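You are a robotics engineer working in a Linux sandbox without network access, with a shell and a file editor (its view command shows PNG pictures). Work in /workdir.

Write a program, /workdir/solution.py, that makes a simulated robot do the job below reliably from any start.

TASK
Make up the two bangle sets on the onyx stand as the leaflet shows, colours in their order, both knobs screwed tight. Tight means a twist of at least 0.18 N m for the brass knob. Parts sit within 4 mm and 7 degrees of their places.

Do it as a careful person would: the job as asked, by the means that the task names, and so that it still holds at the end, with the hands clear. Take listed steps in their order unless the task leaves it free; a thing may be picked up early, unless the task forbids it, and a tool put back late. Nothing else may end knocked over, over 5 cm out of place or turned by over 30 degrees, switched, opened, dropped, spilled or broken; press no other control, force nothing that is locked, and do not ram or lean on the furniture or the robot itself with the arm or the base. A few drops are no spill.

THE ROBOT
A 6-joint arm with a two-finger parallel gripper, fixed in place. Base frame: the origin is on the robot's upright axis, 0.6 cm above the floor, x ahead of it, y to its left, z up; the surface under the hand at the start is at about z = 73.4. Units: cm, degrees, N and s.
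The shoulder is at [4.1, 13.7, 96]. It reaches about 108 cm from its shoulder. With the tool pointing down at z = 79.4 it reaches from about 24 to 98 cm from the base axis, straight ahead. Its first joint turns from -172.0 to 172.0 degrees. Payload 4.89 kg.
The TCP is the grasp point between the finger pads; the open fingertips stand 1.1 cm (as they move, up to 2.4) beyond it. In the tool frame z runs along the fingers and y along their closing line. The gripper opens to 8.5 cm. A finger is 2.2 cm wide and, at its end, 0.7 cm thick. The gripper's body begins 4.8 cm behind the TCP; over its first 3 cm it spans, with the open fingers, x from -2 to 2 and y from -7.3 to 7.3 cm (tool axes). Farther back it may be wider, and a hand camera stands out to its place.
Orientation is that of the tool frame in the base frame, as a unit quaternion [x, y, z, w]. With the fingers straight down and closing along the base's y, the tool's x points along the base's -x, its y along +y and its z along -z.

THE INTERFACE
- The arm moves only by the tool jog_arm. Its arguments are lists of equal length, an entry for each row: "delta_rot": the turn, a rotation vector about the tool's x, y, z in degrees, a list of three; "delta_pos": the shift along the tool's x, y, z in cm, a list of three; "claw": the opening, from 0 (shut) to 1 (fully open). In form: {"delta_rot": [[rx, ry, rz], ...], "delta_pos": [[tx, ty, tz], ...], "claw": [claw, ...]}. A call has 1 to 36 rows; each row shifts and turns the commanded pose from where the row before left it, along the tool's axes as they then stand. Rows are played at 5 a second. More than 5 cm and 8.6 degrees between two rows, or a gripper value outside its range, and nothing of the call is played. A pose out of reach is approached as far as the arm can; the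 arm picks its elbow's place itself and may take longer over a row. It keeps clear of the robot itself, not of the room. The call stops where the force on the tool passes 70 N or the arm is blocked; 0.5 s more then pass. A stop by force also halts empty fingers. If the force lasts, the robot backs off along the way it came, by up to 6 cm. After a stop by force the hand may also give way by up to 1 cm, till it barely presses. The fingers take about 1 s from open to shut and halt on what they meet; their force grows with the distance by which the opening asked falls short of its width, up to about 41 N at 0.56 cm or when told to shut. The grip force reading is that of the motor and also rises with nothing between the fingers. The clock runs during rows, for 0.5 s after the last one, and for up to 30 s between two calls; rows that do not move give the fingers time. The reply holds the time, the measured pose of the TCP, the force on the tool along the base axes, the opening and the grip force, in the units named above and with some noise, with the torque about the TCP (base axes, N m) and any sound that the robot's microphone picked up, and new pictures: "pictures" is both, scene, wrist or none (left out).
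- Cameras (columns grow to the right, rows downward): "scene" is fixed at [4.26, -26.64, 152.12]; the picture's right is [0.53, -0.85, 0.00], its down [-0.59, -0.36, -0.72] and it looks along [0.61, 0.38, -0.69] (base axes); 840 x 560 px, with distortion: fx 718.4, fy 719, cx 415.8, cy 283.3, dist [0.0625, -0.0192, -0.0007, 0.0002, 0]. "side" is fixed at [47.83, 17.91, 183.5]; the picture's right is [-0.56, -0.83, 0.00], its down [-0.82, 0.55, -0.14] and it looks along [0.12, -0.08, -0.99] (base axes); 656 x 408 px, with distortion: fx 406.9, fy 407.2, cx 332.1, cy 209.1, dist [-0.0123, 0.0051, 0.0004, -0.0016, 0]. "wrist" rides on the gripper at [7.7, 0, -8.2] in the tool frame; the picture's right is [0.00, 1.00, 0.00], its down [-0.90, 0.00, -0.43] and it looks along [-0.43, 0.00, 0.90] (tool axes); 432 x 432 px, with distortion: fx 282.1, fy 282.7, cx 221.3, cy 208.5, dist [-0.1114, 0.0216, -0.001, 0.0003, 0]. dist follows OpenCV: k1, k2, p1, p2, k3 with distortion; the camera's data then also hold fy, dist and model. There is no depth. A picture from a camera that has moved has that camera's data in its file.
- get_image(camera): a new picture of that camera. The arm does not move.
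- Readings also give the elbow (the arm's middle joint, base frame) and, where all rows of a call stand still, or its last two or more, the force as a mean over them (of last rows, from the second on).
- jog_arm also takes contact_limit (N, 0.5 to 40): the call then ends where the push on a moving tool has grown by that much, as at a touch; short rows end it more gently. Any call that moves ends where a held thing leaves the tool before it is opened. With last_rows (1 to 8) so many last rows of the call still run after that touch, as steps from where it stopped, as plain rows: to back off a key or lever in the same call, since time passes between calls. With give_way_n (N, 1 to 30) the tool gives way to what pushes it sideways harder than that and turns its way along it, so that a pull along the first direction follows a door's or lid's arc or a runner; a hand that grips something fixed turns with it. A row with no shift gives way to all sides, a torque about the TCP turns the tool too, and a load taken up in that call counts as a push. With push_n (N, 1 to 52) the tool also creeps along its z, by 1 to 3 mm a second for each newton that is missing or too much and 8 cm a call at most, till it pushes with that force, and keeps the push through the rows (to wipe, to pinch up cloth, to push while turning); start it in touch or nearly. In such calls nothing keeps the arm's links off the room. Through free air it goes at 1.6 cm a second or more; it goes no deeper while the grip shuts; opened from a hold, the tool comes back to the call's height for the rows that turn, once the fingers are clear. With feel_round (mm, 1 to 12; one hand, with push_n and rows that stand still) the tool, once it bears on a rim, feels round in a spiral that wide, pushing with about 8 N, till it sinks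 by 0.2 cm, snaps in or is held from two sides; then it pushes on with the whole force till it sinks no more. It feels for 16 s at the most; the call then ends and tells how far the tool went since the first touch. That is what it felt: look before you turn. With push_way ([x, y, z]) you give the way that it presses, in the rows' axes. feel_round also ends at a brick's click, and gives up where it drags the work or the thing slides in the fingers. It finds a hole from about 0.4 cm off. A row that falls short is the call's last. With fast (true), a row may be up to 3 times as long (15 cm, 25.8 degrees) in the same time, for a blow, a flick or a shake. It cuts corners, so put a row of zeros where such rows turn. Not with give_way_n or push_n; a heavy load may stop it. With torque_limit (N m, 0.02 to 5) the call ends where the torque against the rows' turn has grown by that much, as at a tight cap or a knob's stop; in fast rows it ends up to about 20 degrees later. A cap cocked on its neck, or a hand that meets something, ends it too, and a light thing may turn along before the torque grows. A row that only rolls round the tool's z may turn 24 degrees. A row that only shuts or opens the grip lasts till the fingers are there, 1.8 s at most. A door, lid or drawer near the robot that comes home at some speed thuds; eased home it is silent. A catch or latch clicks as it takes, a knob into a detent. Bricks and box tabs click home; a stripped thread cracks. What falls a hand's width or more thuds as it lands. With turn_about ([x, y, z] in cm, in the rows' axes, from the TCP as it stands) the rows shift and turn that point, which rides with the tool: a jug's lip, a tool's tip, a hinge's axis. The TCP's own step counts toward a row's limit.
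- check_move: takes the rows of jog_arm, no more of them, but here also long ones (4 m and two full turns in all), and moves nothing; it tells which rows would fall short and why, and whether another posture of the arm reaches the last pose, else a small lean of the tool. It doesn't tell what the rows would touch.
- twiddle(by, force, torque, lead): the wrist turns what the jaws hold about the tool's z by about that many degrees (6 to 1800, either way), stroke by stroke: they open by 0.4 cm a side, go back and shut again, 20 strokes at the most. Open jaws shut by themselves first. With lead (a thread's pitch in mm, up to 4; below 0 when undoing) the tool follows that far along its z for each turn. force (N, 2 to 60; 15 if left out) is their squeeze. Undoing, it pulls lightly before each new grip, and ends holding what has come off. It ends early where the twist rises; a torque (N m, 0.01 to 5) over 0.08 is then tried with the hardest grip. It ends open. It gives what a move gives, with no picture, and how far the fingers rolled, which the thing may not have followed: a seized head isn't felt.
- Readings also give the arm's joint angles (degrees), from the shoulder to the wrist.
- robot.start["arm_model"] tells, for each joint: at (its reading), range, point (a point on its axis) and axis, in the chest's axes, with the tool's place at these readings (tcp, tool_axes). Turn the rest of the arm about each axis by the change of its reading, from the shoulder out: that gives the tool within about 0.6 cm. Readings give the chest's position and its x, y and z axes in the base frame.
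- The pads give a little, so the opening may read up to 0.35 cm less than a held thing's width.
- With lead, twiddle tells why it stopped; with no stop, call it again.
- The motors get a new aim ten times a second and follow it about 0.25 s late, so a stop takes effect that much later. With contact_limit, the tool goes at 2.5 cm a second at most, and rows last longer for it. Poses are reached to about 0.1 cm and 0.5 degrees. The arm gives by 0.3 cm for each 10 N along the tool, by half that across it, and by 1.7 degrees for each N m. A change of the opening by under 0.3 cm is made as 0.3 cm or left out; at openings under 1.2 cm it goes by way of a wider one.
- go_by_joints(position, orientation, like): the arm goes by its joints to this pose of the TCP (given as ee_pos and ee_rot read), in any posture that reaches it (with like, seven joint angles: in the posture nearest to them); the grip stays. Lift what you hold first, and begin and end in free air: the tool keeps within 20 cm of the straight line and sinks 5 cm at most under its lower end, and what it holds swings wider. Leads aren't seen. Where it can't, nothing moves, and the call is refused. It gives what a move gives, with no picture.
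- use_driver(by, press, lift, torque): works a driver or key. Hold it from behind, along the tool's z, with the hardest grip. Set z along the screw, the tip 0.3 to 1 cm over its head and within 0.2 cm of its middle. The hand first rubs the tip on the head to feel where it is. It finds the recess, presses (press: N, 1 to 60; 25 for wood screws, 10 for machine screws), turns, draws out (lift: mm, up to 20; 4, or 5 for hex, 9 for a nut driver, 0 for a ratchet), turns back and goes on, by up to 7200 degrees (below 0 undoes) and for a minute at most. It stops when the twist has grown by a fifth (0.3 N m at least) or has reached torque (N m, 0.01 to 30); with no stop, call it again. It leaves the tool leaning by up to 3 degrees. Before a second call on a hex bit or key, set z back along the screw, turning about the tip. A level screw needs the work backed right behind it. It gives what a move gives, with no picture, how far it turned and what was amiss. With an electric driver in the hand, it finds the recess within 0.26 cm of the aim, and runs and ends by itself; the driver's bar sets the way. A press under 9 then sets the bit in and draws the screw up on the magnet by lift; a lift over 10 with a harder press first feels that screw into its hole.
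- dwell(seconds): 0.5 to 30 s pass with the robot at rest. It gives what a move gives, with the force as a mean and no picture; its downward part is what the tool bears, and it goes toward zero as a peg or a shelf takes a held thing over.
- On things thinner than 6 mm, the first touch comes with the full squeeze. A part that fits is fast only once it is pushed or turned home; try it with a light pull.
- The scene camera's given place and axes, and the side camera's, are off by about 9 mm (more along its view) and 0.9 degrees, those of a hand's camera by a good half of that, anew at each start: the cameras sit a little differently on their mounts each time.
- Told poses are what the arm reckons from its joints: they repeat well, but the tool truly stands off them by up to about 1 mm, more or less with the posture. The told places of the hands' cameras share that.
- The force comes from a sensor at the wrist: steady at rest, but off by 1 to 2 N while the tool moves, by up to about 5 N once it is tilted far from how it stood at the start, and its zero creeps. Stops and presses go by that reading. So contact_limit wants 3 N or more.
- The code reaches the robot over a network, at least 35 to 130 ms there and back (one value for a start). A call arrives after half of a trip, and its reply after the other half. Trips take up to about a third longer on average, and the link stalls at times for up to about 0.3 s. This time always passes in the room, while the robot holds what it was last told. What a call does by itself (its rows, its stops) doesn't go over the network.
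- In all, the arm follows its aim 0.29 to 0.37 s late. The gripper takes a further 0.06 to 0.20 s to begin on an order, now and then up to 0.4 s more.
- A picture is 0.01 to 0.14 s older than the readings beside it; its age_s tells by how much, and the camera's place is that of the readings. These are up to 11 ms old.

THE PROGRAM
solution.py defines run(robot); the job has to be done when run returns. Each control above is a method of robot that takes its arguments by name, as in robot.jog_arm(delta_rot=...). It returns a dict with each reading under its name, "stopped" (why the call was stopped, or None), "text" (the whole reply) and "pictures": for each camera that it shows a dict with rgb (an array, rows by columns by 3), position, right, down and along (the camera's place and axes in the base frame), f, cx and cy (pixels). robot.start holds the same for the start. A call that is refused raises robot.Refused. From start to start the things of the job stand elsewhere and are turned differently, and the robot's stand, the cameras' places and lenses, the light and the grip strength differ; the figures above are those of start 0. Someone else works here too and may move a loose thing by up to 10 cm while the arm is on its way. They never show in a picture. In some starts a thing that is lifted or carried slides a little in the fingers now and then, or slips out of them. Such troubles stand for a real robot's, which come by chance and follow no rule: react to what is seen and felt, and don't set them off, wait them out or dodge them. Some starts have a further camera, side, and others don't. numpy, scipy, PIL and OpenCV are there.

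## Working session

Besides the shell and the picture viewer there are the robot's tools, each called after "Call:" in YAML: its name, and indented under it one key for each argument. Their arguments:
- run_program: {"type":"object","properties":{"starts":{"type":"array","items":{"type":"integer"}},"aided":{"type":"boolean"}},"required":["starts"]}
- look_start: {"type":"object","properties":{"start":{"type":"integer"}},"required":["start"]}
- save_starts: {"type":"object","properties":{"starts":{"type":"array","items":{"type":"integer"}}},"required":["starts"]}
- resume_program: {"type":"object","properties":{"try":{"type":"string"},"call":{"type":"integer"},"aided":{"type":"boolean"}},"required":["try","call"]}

Start 0 reads:
time_s: 0.0
ee_pos: [52.28, 20.12, 99.88]
ee_rot: [0.0, 1.0, 0.0, 0.0]
force: [0.0, 0.0, 0.0]
moment: [0.0, 0.0, 0.0]
finger_gap: 8.53
grip_force: 0.1
joint angles: [8.1, 3.0, 0.0, 108.5, 111.5, 90.0, 8.1]
elbow: [8.11, 1.0, 138.4]
chest position: [0.01, 0.0, 95.99]
chest axes: [[1.0, -0.0003, 0.0], [0.0003, 1.0, 0.0], [0.0, 0.0, 1.0]]
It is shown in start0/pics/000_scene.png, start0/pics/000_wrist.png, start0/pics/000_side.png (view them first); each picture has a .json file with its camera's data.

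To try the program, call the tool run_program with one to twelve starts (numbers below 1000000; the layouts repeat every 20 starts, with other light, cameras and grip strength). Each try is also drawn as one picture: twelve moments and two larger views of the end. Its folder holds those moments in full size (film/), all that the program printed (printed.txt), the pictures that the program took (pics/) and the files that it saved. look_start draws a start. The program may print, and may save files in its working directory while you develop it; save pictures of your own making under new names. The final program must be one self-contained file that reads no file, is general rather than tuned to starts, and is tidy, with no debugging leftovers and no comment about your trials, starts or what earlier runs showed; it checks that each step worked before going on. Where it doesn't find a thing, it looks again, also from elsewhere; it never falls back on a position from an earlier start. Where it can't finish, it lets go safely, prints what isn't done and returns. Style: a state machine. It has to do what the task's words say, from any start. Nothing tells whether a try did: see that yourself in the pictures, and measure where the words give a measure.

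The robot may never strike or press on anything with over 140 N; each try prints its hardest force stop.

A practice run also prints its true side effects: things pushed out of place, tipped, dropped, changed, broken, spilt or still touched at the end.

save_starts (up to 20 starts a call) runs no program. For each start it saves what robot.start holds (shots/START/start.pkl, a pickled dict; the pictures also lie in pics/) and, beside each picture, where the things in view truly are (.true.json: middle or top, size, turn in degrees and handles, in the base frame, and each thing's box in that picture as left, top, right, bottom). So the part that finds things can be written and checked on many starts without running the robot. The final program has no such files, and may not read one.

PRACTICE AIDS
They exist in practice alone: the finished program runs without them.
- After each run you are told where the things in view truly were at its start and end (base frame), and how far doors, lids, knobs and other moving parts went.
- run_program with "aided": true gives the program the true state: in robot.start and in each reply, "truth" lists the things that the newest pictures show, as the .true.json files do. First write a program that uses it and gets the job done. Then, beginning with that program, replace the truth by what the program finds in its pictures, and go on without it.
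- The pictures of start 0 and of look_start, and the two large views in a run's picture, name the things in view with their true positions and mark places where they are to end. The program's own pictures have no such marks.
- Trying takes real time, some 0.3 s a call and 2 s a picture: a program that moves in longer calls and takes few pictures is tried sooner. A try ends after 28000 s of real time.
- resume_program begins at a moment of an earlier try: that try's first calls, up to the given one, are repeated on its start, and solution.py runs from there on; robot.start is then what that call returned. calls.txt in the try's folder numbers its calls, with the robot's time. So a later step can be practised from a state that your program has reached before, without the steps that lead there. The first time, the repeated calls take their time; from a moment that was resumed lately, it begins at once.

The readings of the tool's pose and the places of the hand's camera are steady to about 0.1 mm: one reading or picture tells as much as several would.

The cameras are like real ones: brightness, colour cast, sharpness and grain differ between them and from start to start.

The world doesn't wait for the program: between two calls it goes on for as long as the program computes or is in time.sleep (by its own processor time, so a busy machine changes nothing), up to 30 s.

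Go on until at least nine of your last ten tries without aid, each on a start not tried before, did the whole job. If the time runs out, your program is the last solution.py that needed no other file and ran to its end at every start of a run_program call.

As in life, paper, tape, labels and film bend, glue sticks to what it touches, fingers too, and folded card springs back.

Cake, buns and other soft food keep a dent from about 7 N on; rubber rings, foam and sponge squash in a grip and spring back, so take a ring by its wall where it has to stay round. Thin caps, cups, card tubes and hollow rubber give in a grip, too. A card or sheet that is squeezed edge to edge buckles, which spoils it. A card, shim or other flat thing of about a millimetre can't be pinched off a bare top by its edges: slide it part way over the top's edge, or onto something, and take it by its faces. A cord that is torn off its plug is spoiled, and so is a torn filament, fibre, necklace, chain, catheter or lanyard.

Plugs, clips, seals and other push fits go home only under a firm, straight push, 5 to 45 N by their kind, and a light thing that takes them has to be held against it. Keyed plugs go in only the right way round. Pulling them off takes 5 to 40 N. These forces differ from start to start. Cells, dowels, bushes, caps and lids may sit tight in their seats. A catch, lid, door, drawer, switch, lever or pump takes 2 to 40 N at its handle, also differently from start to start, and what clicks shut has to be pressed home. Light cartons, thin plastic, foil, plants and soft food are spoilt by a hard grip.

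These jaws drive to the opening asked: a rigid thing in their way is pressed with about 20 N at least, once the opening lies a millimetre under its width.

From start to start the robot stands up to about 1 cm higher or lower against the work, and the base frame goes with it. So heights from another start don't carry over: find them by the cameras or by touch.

```bash
cd /workdir; ls -laR . | head -50; cat start0/pics/*.json
```

```text
.:
total 16
drwxr-xr-x  4 agent agent 4096 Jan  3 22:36 .
drwxr-xr-x 22 root  root  4096 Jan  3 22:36 ..
drwxr-xr-x  2 agent agent 4096 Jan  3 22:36 pics
drwxr-xr-x  3 agent agent 4096 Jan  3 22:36 start0

./pics:
total 8
drwxr-xr-x 2 agent agent 4096 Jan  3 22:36 .
drwxr-xr-x 4 agent agent 4096 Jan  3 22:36 ..

./start0:
total 12
drwxr-xr-x 3 agent agent 4096 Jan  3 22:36 .
drwxr-xr-x 4 agent agent 4096 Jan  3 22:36 ..
drwxr-xr-x 2 agent agent 4096 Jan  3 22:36 pics

./start0/pics:
total 1340
drwxr-xr-x 2 agent agent   4096 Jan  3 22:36 .
drwxr-xr-x 3 agent agent   4096 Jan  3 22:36 ..
-rw-r--r-- 1 agent agent    273 Jan  1  1970 000_scene.json
-rw-r--r-- 1 agent agent 607357 Jan  1  1970 000_scene.png
-rw-r--r-- 1 agent agent    271 Jan  1  1970 000_side.json
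-rw-r--r-- 1 agent agent 434562 Jan  1  1970 000_side.png
-rw-r--r-- 1 agent agent    271 Jan  1  1970 000_wrist.json
-rw-r--r-- 1 agent agent 300793 Jan  1  1970 000_wrist.png
{"position": [4.26, -26.64, 152.12], "right": [0.5252, -0.851, 0.0], "down": [-0.5891, -0.3636, -0.7217], "along": [0.6141, 0.379, -0.6922], "f": 718.4, "cx": 415.8, "cy": 283.3, "fy": 719.0, "dist": [0.0625, -0.0192, -0.0007, 0.0002, 0], "model": "radial", "age_s": 0.083}{"position": [47.83, 17.91, 183.5], "right": [-0.556, -0.8312, 0.0], "down": [-0.8228, 0.5504, -0.142], "along": [0.1181, -0.079, -0.9899], "f": 406.9, "cx": 332.1, "cy": 209.1, "fy": 407.2, "dist": [-0.0123, 0.0051, 0.0004, -0.0016, 0], "model": "radial", "age_s": 0.08}{"position": [44.62, 20.05, 107.96], "right": [0.0006, 1.0, -0.001], "down": [0.9027, -0.0001, 0.4303], "along": [0.4303, -0.0012, -0.9027], "f": 282.1, "cx": 221.3, "cy": 208.5, "fy": 282.7, "dist": [-0.1114, 0.0216, -0.001, 0.0003, 0], "model": "radial", "age_s": 0.09}
```

View /workdir/start0/pics/000_scene.png

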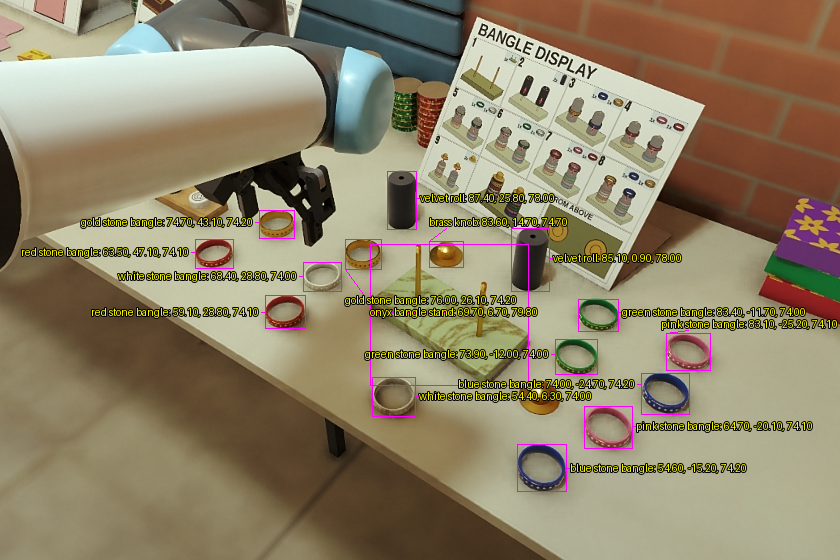

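View /workdir/start0/pics/000_wrist.png

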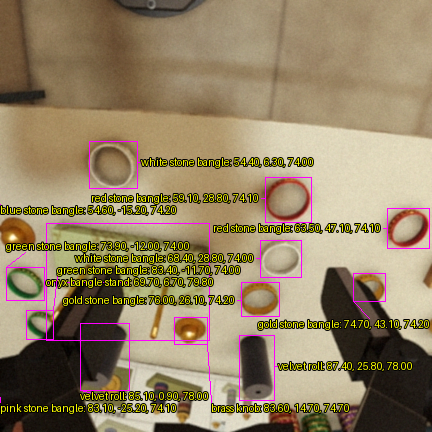

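View /workdir/start0/pics/000_side.png

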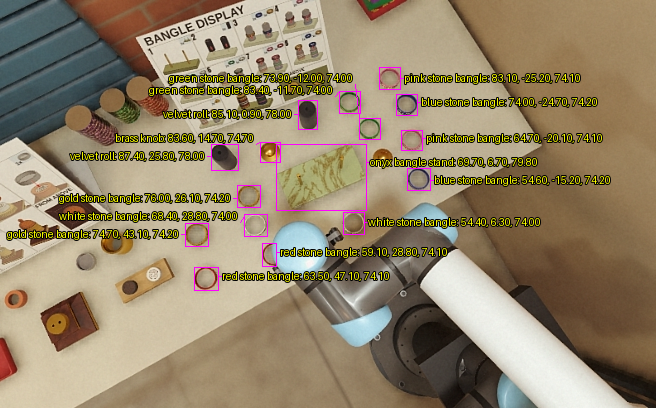

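Call:
save_starts:
  starts: [0,1,2,3,4,5,6,7,8,9,10,11,12,13,14,15,16,17,18,19]

```text
shots/0: start.pkl, pics/000_scene.true.json, pics/000_wrist.true.json, pics/000_side.true.json
shots/1: start.pkl, pics/000_scene.true.json, pics/000_wrist.true.json, pics/000_side.true.json
shots/2: start.pkl, pics/000_scene.true.json, pics/000_wrist.true.json, pics/000_side.true.json
shots/3: start.pkl, pics/000_scene.true.json, pics/000_wrist.true.json, pics/000_side.true.json
shots/4: start.pkl, pics/000_scene.true.json, pics/000_wrist.true.json, pics/000_side.true.json
shots/5: start.pkl, pics/000_scene.true.json, pics/000_wrist.true.json, pics/000_side.true.json
shots/6: start.pkl, pics/000_scene.true.json, pics/000_wrist.true.json, pics/000_side.true.json
shots/7: start.pkl, pics/000_scene.true.json, pics/000_wrist.true.json, pics/000_side.true.json
shots/8: start.pkl, pics/000_scene.true.json, pics/000_wrist.true.json, pics/000_side.true.json
shots/9: start.pkl, pics/000_scene.true.json, pics/000_wrist.true.json, pics/000_side.true.json
shots/10: start.pkl, pics/000_scene.true.json, pics/000_wrist.true.json, pics/000_side.true.json
shots/11: start.pkl, pics/000_scene.true.json, pics/000_wrist.true.json, pics/000_side.true.json
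shots/12: start.pkl, pics/000_scene.true.json, pics/000_wrist.true.json, pics/000_side.true.json
shots/13: start.pkl, pics/000_scene.true.json, pics/000_wrist.true.json, pics/000_side.true.json
shots/14: start.pkl, pics/000_scene.true.json, pics/000_wrist.true.json, pics/000_side.true.json
shots/15: start.pkl, pics/000_scene.true.json, pics/000_wrist.true.json, pics/000_side.true.json
shots/16: start.pkl, pics/000_scene.true.json, pics/000_wrist.true.json, pics/000_side.true.json
shots/17: start.pkl, pics/000_scene.true.json, pics/000_wrist.true.json, pics/000_side.true.json
shots/18: start.pkl, pics/000_scene.true.json, pics/000_wrist.true.json, pics/000_side.true.json
shots/19: start.pkl, pics/000_scene.true.json, pics/000_wrist.true.json, pics/000_side.true.json
```

```bash
cd /workdir; ls -R shots/0 shots/1; cat shots/0/pics/000_scene.true.json; echo; nproc; free -g; python3 -c "
import pickle
d=pickle.load(open('shots/0/start.pkl','rb'))
for k,v in d.items():
    if k=='pictures':
        for c,p in v.items(): print(c,{a:(b if a!='rgb' else b.shape) for a,b in p.items()})
    else: print(k,':',v)
import cv2,scipy,numpy,sys;print(cv2.__version__,scipy.__version__,numpy.__version__,sys.version)
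"; pip list 2>/dev/null
```

```text
shots/0:
pics
start.pkl

shots/0/pics:
000_scene.json
000_scene.png
000_scene.true.json
000_side.json
000_side.png
000_side.true.json
000_wrist.json
000_wrist.png
000_wrist.true.json

shots/1:
pics
start.pkl

shots/1/pics:
000_scene.json
000_scene.png
000_scene.true.json
000_side.json
000_side.png
000_side.true.json
000_wrist.json
000_wrist.png
000_wrist.true.json
{"time_s": 0.0, "things": [{"name": "onyx bangle stand", "centre": [69.7, 6.7, 79.8], "size": [22.0, 10.5, 12.8], "yaw": -100.0, "tilt": 0, "foot_top_z": [73.4, 86.2], "box": [370, 244, 528, 385]}, {"name": "velvet roll", "centre": [87.4, 25.8, 78.0], "size": [4.8, 4.7, 9.2], "yaw": -174.0, "tilt": 0, "foot_top_z": [73.4, 82.6], "box": [387, 171, 416, 229]}, {"name": "gold stone bangle", "centre": [76.0, 26.1, 74.2], "size": [5.9, 5.7, 1.6], "yaw": -94.0, "tilt": 0, "foot_top_z": [73.4, 75.0], "box": [345, 239, 381, 269]}, {"name": "red stone bangle", "centre": [59.1, 28.8, 74.1], "size": [5.9, 5.7, 1.3], "yaw": 146.0, "tilt": 0, "foot_top_z": [73.4, 74.7], "box": [265, 295, 305, 328]}, {"name": "white stone bangle", "centre": [68.4, 28.8, 74.0], "size": [5.9, 5.7, 1.2], "yaw": 5.0, "tilt": 0, "foot_top_z": [73.4, 74.6], "box": [303, 262, 341, 291]}, {"name": "white stone bangle", "centre": [54.4, 6.3, 74.0], "size": [5.9, 5.7, 1.2], "yaw": -113.0, "tilt": 0, "foot_top_z": [73.4, 74.6], "box": [372, 377, 415, 416]}, {"name": "red stone bangle", "centre": [63.5, 47.1, 74.1], "size": [5.9, 5.7, 1.3], "yaw": 155.0, "tilt": 0, "foot_top_z": [73.4, 74.7], "box": [195, 239, 233, 268]}, {"name": "gold stone bangle", "centre": [74.7, 43.1, 74.2], "size": [5.9, 5.7, 1.6], "yaw": 26.0, "tilt": 0, "foot_top_z": [73.4, 75.0], "box": [259, 210, 294, 238]}, {"name": "velvet roll", "centre":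 [85.1, 0.9, 78.0], "size": [4.8, 4.7, 9.2], "yaw": 98.0, "tilt": 0, "foot_top_z": [73.4, 82.6], "box": [511, 228, 549, 291]}, {"name": "blue stone bangle", "centre": [74.0, -24.7, 74.2], "size": [5.9, 5.7, 1.6], "yaw": 93.0, "tilt": 0, "foot_top_z": [73.4, 75.0], "box": [641, 373, 689, 414]}, {"name": "pink stone bangle", "centre": [64.7, -20.1, 74.1], "size": [5.9, 5.7, 1.3], "yaw": -112.0, "tilt": 0, "foot_top_z": [73.4, 74.7], "box": [584, 406, 632, 448]}, {"name": "green stone bangle", "centre": [83.4, -11.7, 74.0], "size": [5.9, 5.7, 1.2], "yaw": 138.0, "tilt": 0, "foot_top_z": [73.4, 74.6], "box": [578, 299, 618, 331]}, {"name": "green stone bangle", "centre": [73.9, -12.0, 74.0], "size": [5.9, 5.7, 1.2], "yaw": -91.0, "tilt": 0, "foot_top_z": [73.4, 74.6], "box": [555, 339, 597, 374]}, {"name": "pink stone bangle", "centre": [83.1, -25.2, 74.1], "size": [5.9, 5.7, 1.3], "yaw": -26.0, "tilt": 0, "foot_top_z": [73.4, 74.7], "box": [666, 333, 710, 370]}, {"name": "blue stone bangle", "centre": [54.6, -15.2, 74.2], "size": [5.9, 5.7, 1.6], "yaw": 77.0, "tilt": 0, "foot_top_z": [73.4, 75.0], "box": [517, 444, 566, 491]}, {"name": "brass knob", "centre": [83.6, 14.7, 74.7], "size": [5.6, 5.3, 2.6], "yaw": 46.0, "tilt": 0, "foot_top_z": [73.4, 76.0], "box": [429, 241, 463, 267]}]}
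2
               total        used        free      shared  buff/cache   available
Mem:               3           0           3           0           0           3
Swap:              0           0           0
stopped : None
text : time_s: 0.0
ee_pos: [52.28, 20.12, 99.88]
ee_rot: [0.0, 1.0, 0.0, 0.0]
force: [0.0, 0.0, 0.0]
moment: [0.0, 0.0, 0.0]
finger_gap: 8.53
grip_force: 0.1
joint angles: [8.1, 3.0, 0.0, 108.5, 111.5, 90.0, 8.1]
elbow: [8.11, 1.0, 138.4]
chest position: [0.01, 0.0, 95.99]
chest axes: [[1.0, -0.0003, 0.0], [0.0003, 1.0, 0.0], [0.0, 0.0, 1.0]]
time_s : 0.0
ee_pos : [52.28, 20.12, 99.88]
ee_rot : [0.0, 1.0, 0.0, 0.0]
force : [0.0, 0.0, 0.0]
moment : [0.0, 0.0, 0.0]
finger_gap : 8.53
grip_force : 0.1
joint angles : [8.1, 3.0, 0.0, 108.5, 111.5, 90.0, 8.1]
elbow : [8.11, 1.0, 138.4]
chest position : [0.01, 0.0, 95.99]
chest axes : [[1.0, -0.0003, 0.0], [0.0003, 1.0, 0.0], [0.0, 0.0, 1.0]]
scene {'position': array([  4.26, -26.64, 152.12]), 'right': array([ 0.5252, -0.851 ,  0.    ]), 'down': array([-0.5891, -0.3636, -0.7217]), 'along': array([ 0.6141,  0.379 , -0.6922]), 'f': 718.4, 'cx': 415.8, 'cy': 283.3, 'fy': 719.0, 'dist': array([ 0.0625, -0.0192, -0.0007,  0.0002,  0.    ]), 'model': 'radial', 'age_s': 0.083, 'rgb': (560, 840, 3)}
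wrist {'position': array([ 44.62,  20.05, 107.96]), 'right': array([ 6.e-04,  1.e+00, -1.e-03]), 'down': array([ 9.027e-01, -1.000e-04,  4.303e-01]), 'along': array([ 0.4303, -0.0012, -0.9027]), 'f': 282.1, 'cx': 221.3, 'cy': 208.5, 'fy': 282.7, 'dist': array([-0.1114,  0.0216, -0.001 ,  0.0003,  0.    ]), 'model': 'radial', 'age_s': 0.09, 'rgb': (432, 432, 3)}
side {'position': array([ 47.83,  17.91, 183.5 ]), 'right': array([-0.556 , -0.8312,  0.    ]), 'down': array([-0.8228,  0.5504, -0.142 ]), 'along': array([ 0.1181, -0.079 , -0.9899]), 'f': 406.9, 'cx': 332.1, 'cy': 209.1, 'fy': 407.2, 'dist': array([-0.0123,  0.0051,  0.0004, -0.0016,  0.    ]), 'model': 'radial', 'age_s': 0.08, 'rgb': (408, 656, 3)}
arm_model : {'at': [8.13, 2.97, 0.0, 108.5, 111.46, 90.02, 8.12], 'range': [[-170.0, 170.0], [-95.0, 112.0], [0.0, 0.0], [2.0, 164.0], [-66.0, 273.0], [-170.0, 170.0], [-175.0, 175.0]], 'point': [[6.0, 0.0, 0.0], [4.05, 13.66, 0.0], [4.05, 13.66, 0.0], [8.08, 1.0, 42.44], [44.19, 6.17, 28.1], [42.39, 18.74, 28.1], [52.29, 20.15, 18.09]], 'axis': [[0.0, 0.0, 1.0], [-0.1415, 0.9899, 0.0], [0.0, 0.0, 0.0], [-0.1415, 0.9899, 0.0], [0.1415, -0.9899, 0.0], [-0.9899, -0.1415, 0.0002], [-0.0002, -0.0003, -1.0]], 'slides': [False, False, False, False, False, False, False], 'tcp': [52.29, 20.15, 3.89], 'tool_axes': [[-1.0, -0.0002, 0.0002], [-0.0002, 1.0, -0.0003], [-0.0002, -0.0003, -1.0]]}
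4.12.0 1.16.1 2.3.5 3.13.15 (main, Aug  5 2026, 12:25:43) [GCC 15.3.0]
```

```bash
cd /workdir; mkdir -p v; python3 -c "
import cv2,numpy as np
for g in range(5):
    ims=[cv2.imread(f'shots/{i}/pics/000_scene.png') for i in range(g*4,g*4+4)]
    print([i.shape for i in ims])
    ims=[cv2.resize(i,(840,560)) for i in ims]
    cv2.imwrite(f'v/sc{g}.png',np.vstack([np.hstack(ims[:2]),np.hstack(ims[2:])]))
"
```

```text
[(560, 840, 3), (560, 840, 3), (560, 840, 3), (560, 840, 3)]
[(560, 840, 3), (560, 840, 3), (560, 840, 3), (560, 840, 3)]
[(560, 840, 3), (560, 840, 3), (560, 840, 3), (560, 840, 3)]
[(560, 840, 3), (560, 840, 3), (560, 840, 3), (560, 840, 3)]
[(560, 840, 3), (560, 840, 3), (560, 840, 3), (560, 840, 3)]
```

View /workdir/v/sc0.png

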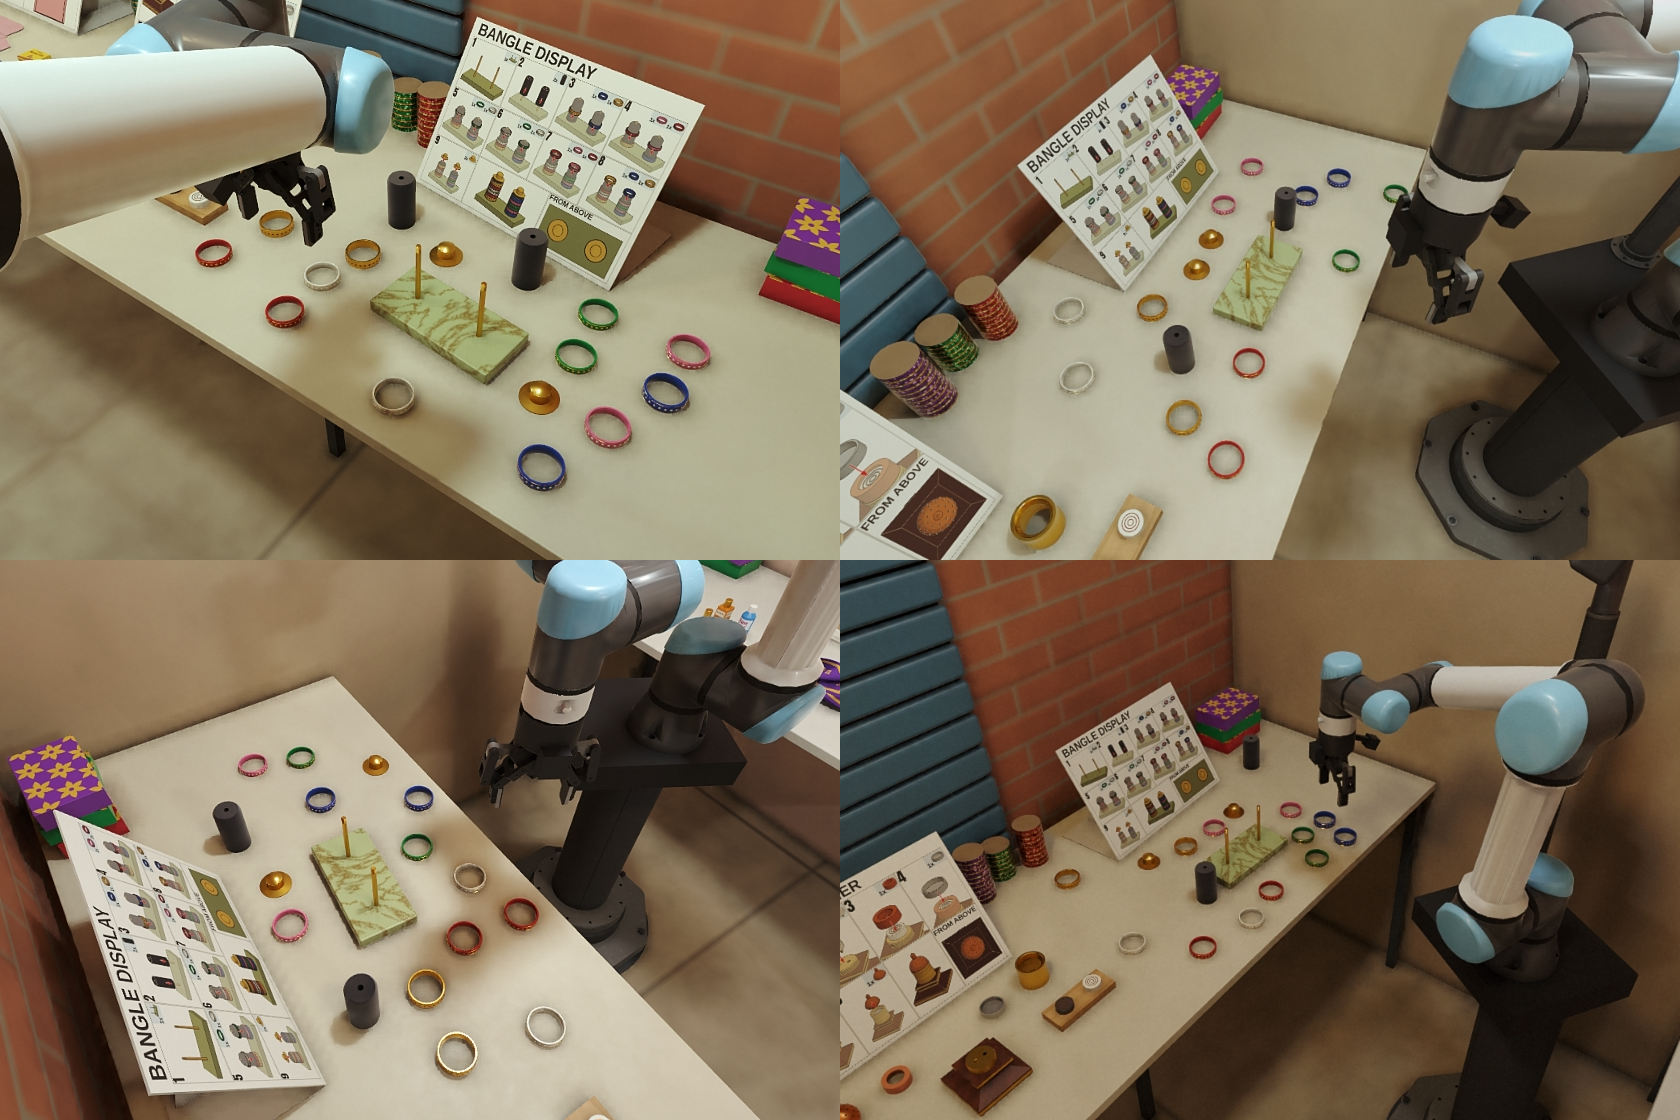

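```bash
cd /workdir; python3 -c "
import json,pickle,glob
for i in range(20):
    d=pickle.load(open(f'shots/{i}/start.pkl','rb'))
    T={}
    for f in glob.glob(f'shots/{i}/pics/*.true.json'):
        for t in json.load(open(f))['things']:
            T[(t['name'],tuple(t['centre']))]=t
    print(i,d['ee_pos'],d['ee_rot'],d['joint angles'],list(d['pictures']),len(T),d['chest position'])
    for c,p in d['pictures'].items(): print('    ',c,p['position'],p['along'],p['f'],p['rgb'].shape)
    print('    ',' | '.join(f\"{k[0].split()[0]} {k[1][0]:.0f},{k[1][1]:.0f}\"+(f\" yaw {t['yaw']} {t['size']} {t['foot_top_z']}\" if 'stand' in k[0] else '') for k,t in sorted(T.items())))
"
```

```text
0 [52.28, 20.12, 99.88] [0.0, 1.0, 0.0, 0.0] [8.1, 3.0, 0.0, 108.5, 111.5, 90.0, 8.1] ['scene', 'wrist', 'side'] 16 [0.01, 0.0, 95.99]
     scene [  4.26 -26.64 152.12] [ 0.6141  0.379  -0.6922] 718.4 (560, 840, 3)
     wrist [ 44.62  20.05 107.96] [ 0.4303 -0.0012 -0.9027] 282.1 (432, 432, 3)
     side [ 47.83  17.91 183.5 ] [ 0.1181 -0.079  -0.9899] 406.9 (408, 656, 3)
     blue 55,-15 | blue 74,-25 | brass 84,15 | gold 75,43 | gold 76,26 | green 74,-12 | green 83,-12 | onyx 70,7 yaw -100.0 [22.0, 10.5, 12.8] [73.4, 86.2] | pink 65,-20 | pink 83,-25 | red 59,29 | red 64,47 | velvet 85,1 | velvet 87,26 | white 54,6 | white 68,29
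1 [54.4, -2.58, 108.01] [0.0, 1.0, 0.001, 0.0] [-19.1, -2.9, 0.0, 102.0, 99.2, 89.9, -19.1] ['scene', 'wrist', 'side'] 16 [0.0, 0.02, 96.01]
     scene [ 85.72  27.83 155.6 ] [-0.1836 -0.6159 -0.7662] 505.1 (560, 840, 3)
     wrist [ 46.72  -2.66 116.09] [ 4.294e-01  6.000e-04 -9.032e-01] 282.1 (432, 432, 3)
     side [ 30.43 -38.1  177.95] [ 2.212e-01 -9.000e-04 -9.752e-01] 390.9 (408, 656, 3)
     blue 36,-60 | blue 46,-56 | brass 76,-41 | gold 85,-9 | gold 86,-34 | green 25,-51 | green 45,-35 | onyx 64,-34 yaw -131.0 [22.0, 10.5, 12.8] [74.9, 87.7] | pink 55,-71 | pink 66,-59 | red 72,-16 | red 80,-1 | velvet 54,-50 | velvet 83,-20 | white 102,-22 | white 102,-38
2 [43.45, -38.1, 101.35] [0.0, 1.0, 0.0, 0.0] [-60.0, 6.3, 0.0, 102.6, 108.8, 90.0, -60.0] ['scene', 'wrist', 'side'] 16 [0.02, -0.02, 96.0]
     scene [ 96.09 -57.13 158.03] [-0.6351  0.0302 -0.7719] 566.1 (560, 840, 3)
     wrist [ 35.78 -38.19 109.45] [ 0.4288  0.001  -0.9034] 282.1 (432, 432, 3)
     side [ -2.06 -57.93 178.19] [ 0.2989  0.0357 -0.9536] 420.5 (408, 656, 3)
     blue 17,-71 | blue 18,-51 | brass 37,-78 | gold 58,-53 | gold 68,-49 | green 5,-76 | green 30,-52 | onyx 38,-62 yaw -155.0 [22.0, 10.5, 12.8] [73.5, 86.3] | pink 7,-85 | pink 46,-74 | red 45,-36 | red 50,-46 | velvet 27,-86 | velvet 61,-62 | white 37,-43 | white 65,-35
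3 [28.83, -38.65, 100.52] [0.002, 1.0, 0.001, -0.001] [-76.7, -5.3, 0.0, 115.5, 110.2, 90.0, -76.6] ['scene', 'wrist', 'side'] 16 [-0.01, 0.0, 96.0]
     scene [ 91.88  80.25 190.84] [-0.2855 -0.7342 -0.6159] 746.5 (560, 840, 3)
     wrist [ 21.18 -38.69 108.6 ] [ 4.291e-01  6.000e-04 -9.032e-01] 282.1 (432, 432, 3)
     side [ 14.35 -49.14 183.64] [ 0.1892 -0.1012 -0.9767] 354.6 (408, 656, 3)
     blue 18,-52 | blue 19,-61 | brass 66,-62 | gold 56,-63 | gold 85,-62 | green 27,-57 | green 28,-47 | onyx 44,-54 yaw -151.0 [22.0, 10.5, 12.8] [74.0, 86.8] | pink 26,-68 | pink 47,-68 | red 42,-40 | red 62,-29 | velvet 27,-93 | velvet 57,-44 | white 50,-34 | white 76,-36
4 [31.88, -45.51, 104.2] [0.0, 1.0, 0.0, 0.0] [-75.2, 3.7, 0.0, 101.1, 104.8, 90.0, -75.2] ['scene', 'wrist', 'side'] 16 [0.01, 0.01, 96.0]
     scene [ 96.95  69.66 171.92] [-0.2979 -0.6922 -0.6573] 746.5 (560, 840, 3)
     wrist [ 24.2  -45.59 112.26] [ 4.307e-01 -2.000e-04 -9.025e-01] 282.1 (432, 432, 3)
     side [ 62.76   0.3  182.67] [-0.1077 -0.2554 -0.9608] 398.4 (408, 656, 3)
     blue 55,-53 | blue 56,-34 | brass 89,-29 | gold 73,-16 | gold 81,-23 | green 32,-46 | green 65,-25 | onyx 70,-40 yaw 33.0 [22.0, 10.5, 12.8] [74.9, 87.7] | pink 40,-52 | pink 45,-38 | red 55,-18 | red 65,-11 | velvet 49,-61 | velvet 88,-16 | white 88,-3 | white 96,-8
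5 [51.09, 15.97, 106.75] [0.0, 1.0, 0.0, 0.0] [3.2, -3.4, 0.0, 104.4, 100.9, 90.0, 3.2] ['scene', 'wrist', 'side'] 16 [0.0, -0.01, 96.0]
     scene [ 50.66  26.63 171.24] [-0.1749 -0.664  -0.727 ] 684.3 (560, 840, 3)
     wrist [ 43.41  15.9  114.83] [ 4.292e-01  8.000e-04 -9.032e-01] 282.1 (432, 432, 3)
     side [ 16.64 -37.45 195.71] [ 0.1378 -0.1123 -0.9841] 414.3 (408, 656, 3)
     blue 18,-86 | blue 20,-68 | brass 76,-40 | gold 56,-49 | gold 58,-36 | green 3,-64 | green 16,-58 | onyx 36,-54 yaw 33.0 [22.0, 10.5, 12.8] [74.7, 87.5] | pink 38,-72 | pink 52,-65 | red 35,-40 | red 54,-26 | velvet 12,-71 | velvet 62,-57 | white 46,-36 | white 70,-32
6 [55.92, -3.93, 107.66] [0.0, 1.0, 0.0, 0.0] [-20.0, -0.5, 0.0, 100.3, 99.8, 90.0, -20.0] ['scene', 'wrist', 'side'] 16 [-0.01, 0.0, 96.01]
     scene [103.94  22.6  144.41] [-0.5161 -0.568  -0.6411] 552.6 (560, 840, 3)
     wrist [ 48.21  -4.01 115.72] [ 4.311e-01 -2.000e-04 -9.022e-01] 282.1 (432, 432, 3)
     side [ 42.91   0.78 216.96] [-0.0117 -0.2443 -0.9696] 505.4 (408, 656, 3)
     blue 19,-59 | blue 33,-42 | brass 62,-33 | gold 63,-19 | gold 71,-4 | green 32,-68 | green 52,-21 | onyx 57,-48 yaw -59.0 [22.0, 10.5, 12.8] [74.0, 86.8] | pink 40,-36 | pink 44,-73 | red 78,-9 | red 86,-21 | velvet 40,-53 | velvet 77,-42 | white 72,-29 | white 85,-36
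7 [3.23, -55.94, 99.16] [0.0, 1.0, 0.0, -0.001] [-106.6, 10.8, 0.0, 100.8, 111.6, 90.1, -106.6] ['scene', 'wrist', 'side'] 16 [0.01, 0.0, 95.99]
     scene [ 60.84  11.09 168.91] [-0.2081 -0.4728 -0.8562] 525.4 (560, 840, 3)
     wrist [ -4.42 -56.02 107.25] [ 4.279e-01 -6.000e-04 -9.038e-01] 282.1 (432, 432, 3)
     side [ 11.23 -52.41 179.74] [ 0.2703  0.1084 -0.9567] 451.9 (408, 656, 3)
     blue 12,-62 | blue 28,-55 | brass 70,-39 | gold 60,-27 | gold 60,-10 | green 18,-52 | green 32,-42 | onyx 50,-50 yaw -83.0 [22.0, 10.5, 12.8] [73.8, 86.6] | pink 27,-66 | pink 38,-64 | red 46,-25 | red 51,-18 | velvet 31,-78 | velvet 72,-16 | white 36,-34 | white 80,-36
8 [56.35, 12.22, 108.91] [0.001, 1.0, 0.001, 0.0] [-1.4, 1.7, 0.0, 96.2, 97.9, 89.9, -1.3] ['scene', 'wrist', 'side'] 16 [-0.02, -0.0, 96.0]
     scene [ 91.02  28.65 158.79] [-0.3009 -0.5367 -0.7883] 530.5 (560, 840, 3)
     wrist [ 48.69  12.17 116.98] [ 0.4311  0.0026 -0.9023] 282.1 (432, 432, 3)
     side [ 22.8  -22.85 178.22] [ 0.3089 -0.0364 -0.9504] 380.3 (408, 656, 3)
     blue 35,-42 | blue 48,-34 | brass 66,-16 | gold 79,-40 | gold 79,4 | green 40,-30 | green 50,-57 | onyx 58,-27 yaw -29.0 [22.0, 10.5, 12.8] [74.0, 86.8] | pink 37,-60 | pink 69,-46 | red 60,-8 | red 73,-7 | velvet 53,-46 | velvet 80,-25 | white 89,-5 | white 93,-20
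9 [33.8, 33.25, 108.6] [-0.001, 1.0, 0.0, 0.0] [32.1, -10.4, 0.0, 107.7, 97.3, 90.0, 32.0] ['scene', 'wrist', 'side'] 16 [-0.0, 0.01, 96.0]
     scene [ 28.71  64.29 163.55] [ 0.3597 -0.4332 -0.8264] 550.0 (560, 840, 3)
     wrist [ 26.15  33.14 116.62] [ 0.4295 -0.0019 -0.9031] 282.1 (432, 432, 3)
     side [ 44.75   3.65 184.59] [ 0.113   0.0515 -0.9923] 396.9 (408, 656, 3)
     blue 54,17 | blue 59,-21 | brass 74,55 | gold 59,30 | gold 81,19 | green 67,-9 | green 77,-2 | onyx 69,14 yaw -89.0 [22.0, 10.5, 12.8] [74.1, 86.9] | pink 68,-27 | pink 87,-14 | red 45,46 | red 65,47 | velvet 74,37 | velvet 79,-22 | white 59,41 | white 59,-1
10 [60.07, -2.22, 107.63] [0.0, 1.0, 0.0, 0.0] [-16.7, 5.1, 0.0, 94.5, 99.6, 90.0, -16.7] ['scene', 'wrist', 'side'] 16 [-0.0, 0.01, 95.99]
     scene [ 25.35  57.48 173.32] [ 0.2723 -0.4854 -0.8308] 522.6 (560, 840, 3)
     wrist [ 52.4   -2.31 115.68] [ 4.309e-01 -9.000e-04 -9.024e-01] 282.1 (432, 432, 3)
     side [ 20.98   1.28 221.14] [ 0.2557  0.0531 -0.9653] 545.0 (408, 656, 3)
     blue 54,-28 | blue 58,-8 | brass 78,31 | gold 53,39 | gold 79,22 | green 54,18 | green 82,-25 | onyx 74,7 yaw -172.0 [22.0, 10.5, 12.8] [75.0, 87.8] | pink 69,-10 | pink 100,-17 | red 52,27 | red 65,24 | velvet 54,49 | velvet 64,-22 | white 54,3 | white 71,45
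11 [11.47, -43.5, 103.73] [-0.001, 1.0, 0.001, 0.0] [-100.7, -8.3, 0.0, 113.2, 104.9, 90.0, -100.7] ['scene', 'wrist', 'side'] 16 [-0.01, -0.02, 95.98]
     scene [ 74.75  47.66 180.51] [-0.1993 -0.6439 -0.7387] 746.5 (560, 840, 3)
     wrist [  3.78 -43.58 111.8 ] [ 0.4303 -0.0011 -0.9027] 282.1 (432, 432, 3)
     side [  6.33 -15.46 208.67] [ 0.3423 -0.1946 -0.9192] 545.0 (408, 656, 3)
     blue 28,-51 | blue 54,-61 | brass 79,-20 | gold 68,-22 | gold 70,-12 | green 23,-59 | green 38,-45 | onyx 55,-40 yaw -125.0 [22.0, 10.5, 12.8] [74.5, 87.3] | pink 30,-65 | pink 64,-51 | red 42,-32 | red 54,-23 | velvet 50,-68 | velvet 73,-42 | white 61,-10 | white 90,-31
12 [51.98, -31.18, 102.43] [0.001, 1.0, 0.0, 0.0] [-48.1, 8.7, 0.0, 98.2, 106.8, 90.0, -48.0] ['scene', 'wrist', 'side'] 16 [0.0, -0.0, 96.0]
     scene [ 87.66  24.6  154.08] [-0.3092 -0.5567 -0.771 ] 537.0 (560, 840, 3)
     wrist [ 44.28 -31.21 110.51] [ 4.296e-01  2.000e-04 -9.031e-01] 282.1 (432, 432, 3)
     side [ 59.67 -47.12 179.86] [-0.1024  0.1917 -0.9761] 489.4 (408, 656, 3)
     blue 34,-48 | blue 38,-63 | brass 76,-24 | gold 62,-11 | gold 87,-30 | green 38,-24 | green 67,-44 | onyx 57,-34 yaw -146.0 [22.0, 10.5, 12.8] [74.5, 87.3] | pink 32,-39 | pink 42,-31 | red 65,-18 | red 79,-5 | velvet 19,-45 | velvet 73,-10 | white 52,-20 | white 86,-19
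13 [57.01, -13.38, 98.47] [0.0, 1.0, 0.0, 0.0] [-29.4, 6.8, 0.0, 106.6, 113.3, 90.0, -29.4] ['scene', 'wrist', 'side'] 16 [-0.01, 0.0, 95.99]
     scene [ 81.21  94.13 152.91] [-0.1424 -0.8143 -0.5627] 746.5 (560, 840, 3)
     wrist [ 49.2  -13.43 106.47] [ 0.4307  0.0026 -0.9025] 282.1 (432, 432, 3)
     side [ 88.07 -16.66 179.49] [-0.2394  0.0366 -0.9702] 393.0 (408, 656, 3)
     blue 50,-21 | blue 52,-10 | brass 81,-6 | gold 77,20 | gold 102,-7 | green 36,-40 | green 73,-30 | onyx 64,-19 yaw -123.0 [22.0, 10.5, 12.8] [73.8, 86.6] | pink 38,-30 | pink 43,-49 | red 61,2 | red 68,10 | velvet 49,-39 | velvet 88,5 | white 66,24 | white 71,-3
14 [39.09, -22.57, 99.33] [-0.001, 1.0, 0.0, 0.0] [-53.8, -12.0, 0.0, 123.0, 111.0, 90.0, -53.9] ['scene', 'wrist', 'side'] 16 [-0.01, 0.01, 96.01]
     scene [ 68.47  18.49 159.01] [-0.1671 -0.5999 -0.7825] 563.0 (560, 840, 3)
     wrist [ 31.4  -22.65 107.43] [ 4.301e-01  6.000e-04 -9.028e-01] 282.1 (432, 432, 3)
     side [ 24.93 -46.05 181.31] [ 0.1979 -0.0108 -0.9802] 424.7 (408, 656, 3)
     blue 42,-45 | blue 52,-40 | brass 88,-40 | gold 46,-30 | gold 53,-25 | green 26,-54 | green 29,-67 | onyx 61,-53 yaw -106.0 [22.0, 10.5, 12.8] [73.7, 86.5] | pink 18,-62 | pink 39,-59 | red 59,-17 | red 69,-14 | velvet 47,-68 | velvet 66,-26 | white 70,-37 | white 82,-26
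15 [55.23, -9.55, 108.25] [0.0, 1.0, 0.0, 0.0] [-26.5, -0.6, 0.0, 99.4, 98.9, 90.0, -26.5] ['scene', 'wrist', 'side'] 16 [0.01, 0.0, 96.0]
     scene [ -7.02 -44.58 161.95] [ 0.548   0.0468 -0.8352] 666.6 (560, 840, 3)
     wrist [ 47.55  -9.6  116.33] [ 0.4304  0.0013 -0.9026] 282.1 (432, 432, 3)
     side [ 57.82 -46.26 180.7 ] [-0.0874 -0.0129 -0.9961] 372.4 (408, 656, 3)
     blue 46,-35 | blue 48,-60 | brass 73,-44 | gold 65,-37 | gold 67,-23 | green 22,-54 | green 31,-74 | onyx 59,-48 yaw -50.0 [22.0, 10.5, 12.8] [73.7, 86.5] | pink 22,-68 | pink 32,-48 | red 49,-24 | red 73,-15 | velvet 29,-60 | velvet 89,-48 | white 58,-29 | white 82,-22
16 [37.91, -50.37, 102.85] [0.0, 1.0, 0.001, 0.0] [-70.6, 13.9, 0.0, 91.1, 105.0, 90.0, -70.6] ['scene', 'wrist', 'side'] 16 [0.01, 0.0, 96.01]
     scene [ 79.11   9.11 166.88] [-0.3343 -0.4293 -0.839 ] 555.6 (560, 840, 3)
     wrist [ 30.2  -50.42 110.92] [ 0.4308  0.0024 -0.9025] 282.1 (432, 432, 3)
     side [ 58.84 -79.24 212.44] [-0.097   0.3014 -0.9485] 545.0 (408, 656, 3)
     blue 28,-70 | blue 42,-69 | brass 48,-60 | gold 63,-31 | gold 83,-27 | green 15,-50 | green 23,-47 | onyx 50,-46 yaw -146.0 [22.0, 10.5, 12.8] [74.4, 87.2] | pink 33,-35 | pink 34,-59 | red 42,-32 | red 58,-20 | velvet 65,-53 | velvet 70,-42 | white 68,-12 | white 74,-31
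17 [55.06, 10.44, 102.61] [-0.001, 1.0, 0.0, 0.0] [-3.5, 1.2, 0.0, 106.1, 107.4, 90.0, -3.5] ['scene', 'wrist', 'side'] 16 [-0.02, 0.01, 96.01]
     scene [106.04  -3.36 157.86] [-0.5727 -0.2004 -0.7949] 506.6 (560, 840, 3)
     wrist [ 47.37  10.37 110.68] [ 4.309e-01  9.000e-04 -9.024e-01] 282.1 (432, 432, 3)
     side [ 17.23 -34.46 175.4 ] [ 0.3127  0.0171 -0.9497] 337.8 (408, 656, 3)
     blue 29,-46 | blue 62,-42 | brass 89,-18 | gold 68,-34 | gold 69,-10 | green 39,-61 | green 49,-63 | onyx 57,-29 yaw -123.0 [22.0, 10.5, 12.8] [73.6, 86.4] | pink 42,-32 | pink 46,-46 | red 46,-14 | red 81,-10 | velvet 36,-40 | velvet 64,8 | white 60,-3 | white 77,-18
18 [61.38, -8.92, 101.74] [0.0, 1.0, 0.0, 0.0] [-23.0, 9.6, 0.0, 98.1, 107.8, 90.0, -23.0] ['scene', 'wrist', 'side'] 16 [0.0, -0.01, 96.0]
     scene [ 54.09  39.31 133.76] [-0.0316 -0.8283 -0.5594] 640.9 (560, 840, 3)
     wrist [ 53.69  -8.99 109.84] [ 4.313e-01  2.000e-04 -9.021e-01] 282.1 (432, 432, 3)
     side [ 31.59 -41.19 176.74] [ 0.2033  0.0384 -0.9784] 439.8 (408, 656, 3)
     blue 37,-46 | blue 60,-60 | brass 78,-42 | gold 71,-35 | gold 85,-21 | green 32,-53 | green 42,-39 | onyx 54,-45 yaw -129.0 [22.0, 10.5, 12.8] [74.5, 87.3] | pink 50,-71 | pink 67,-50 | red 50,-27 | red 65,-10 | velvet 38,-71 | velvet 90,-40 | white 64,-26 | white 83,-33
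19 [54.18, 2.08, 100.02] [0.0, 1.0, 0.0, 0.0] [-13.7, -0.3, 0.0, 111.6, 111.4, 90.0, -13.6] ['scene', 'wrist', 'side'] 16 [0.01, -0.01, 96.01]
     scene [ -3.95 -38.23 165.13] [ 0.5273  0.0749 -0.8464] 734.4 (560, 840, 3)
     wrist [ 46.5    2.01 108.11] [ 0.4304 -0.0019 -0.9026] 282.1 (432, 432, 3)
     side [ 48.54  -6.86 181.11] [ 0.0058 -0.2534 -0.9673] 423.1 (408, 656, 3)
     blue 43,-29 | blue 53,-54 | brass 70,-42 | gold 78,-28 | gold 79,-12 | green 28,-58 | green 35,-36 | onyx 59,-33 yaw -131.0 [22.0, 10.5, 12.8] [73.1, 85.9] | pink 40,-46 | pink 40,-61 | red 58,-12 | red 73,-0 | velvet 62,-48 | velvet 64,-4 | white 53,-20 | white 91,-12
```

View /workdir/v/sc1.png

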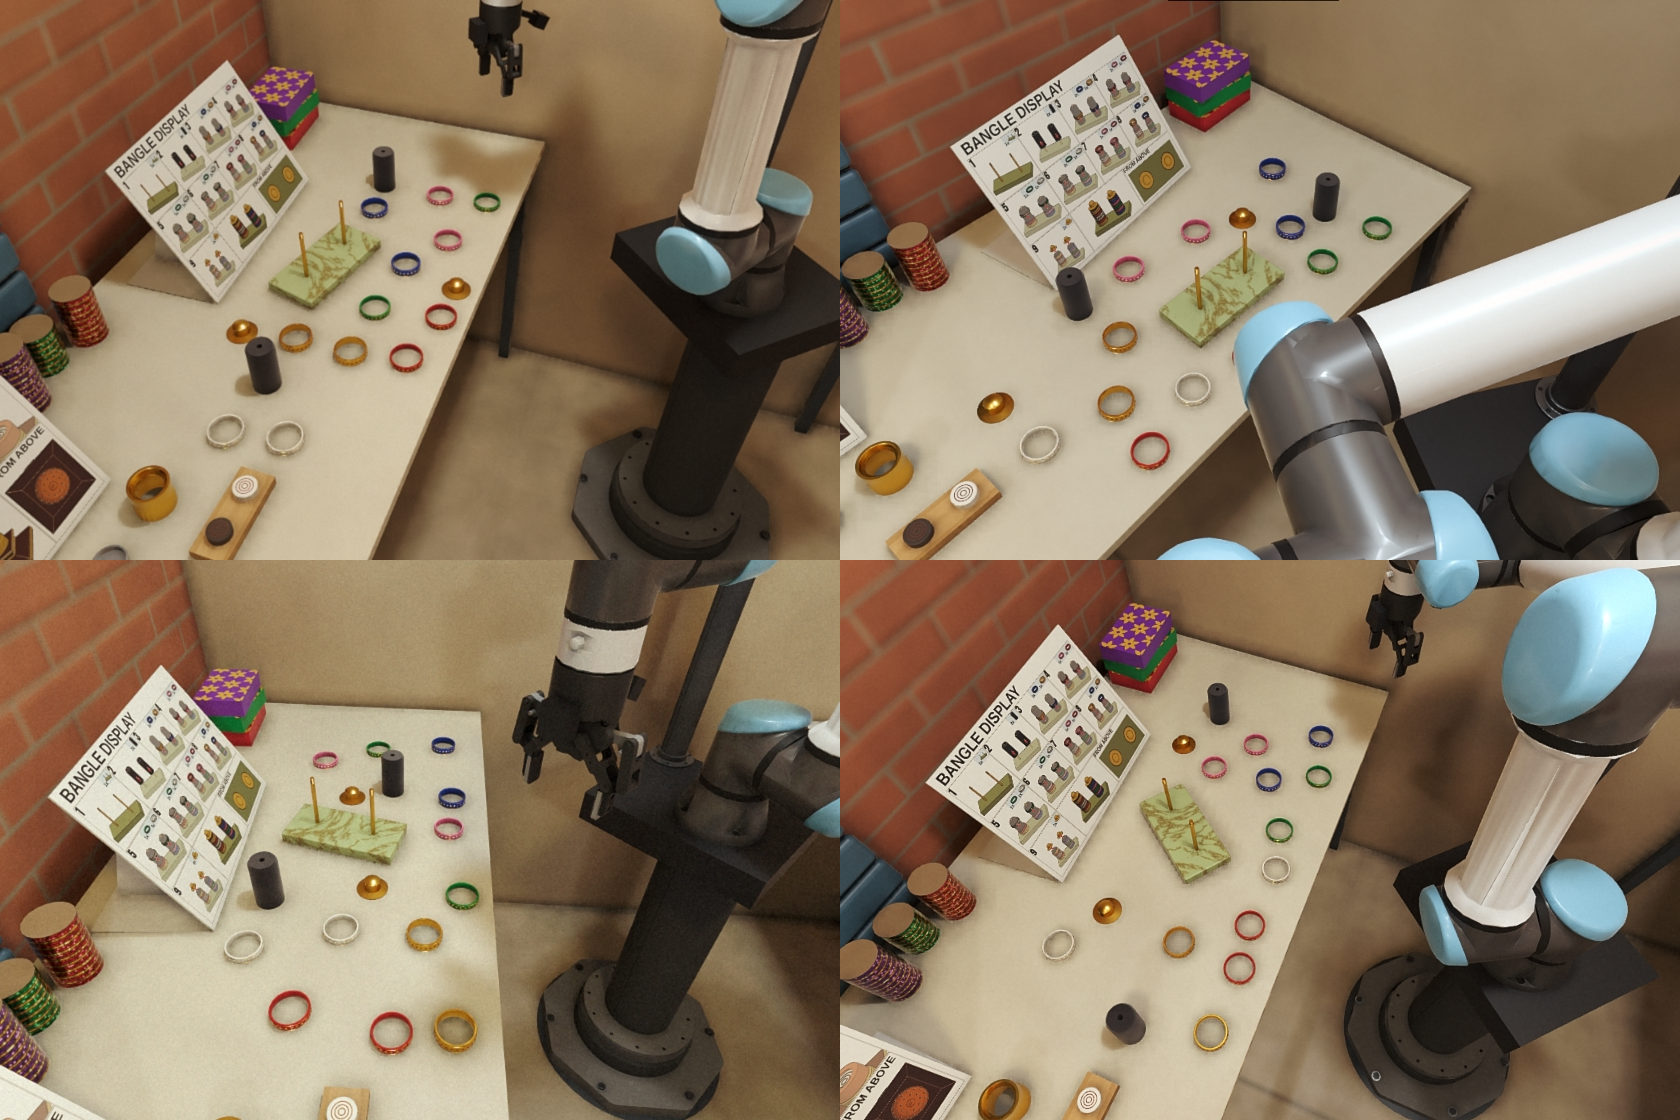

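```bash
cd /workdir; python3 -c "
import cv2,numpy as np
def rect(i,q):
    im=cv2.imread(f'shots/{i}/pics/000_scene.png')
    H=cv2.getPerspectiveTransform(np.float32(q),np.float32([[0,0],[800,0],[800,760],[0,760]]))
    return cv2.warpPerspective(im,H,(800,760),flags=cv2.INTER_CUBIC)
a=rect(0,[[478,17],[705,104],[611,291],[418,182]])
b=rect(2,[[150,533],[56,250],[222,305],[326,525]])
cv2.imwrite('v/leaf.png',np.hstack([a,b]))
"
```

```text
(no output)
```

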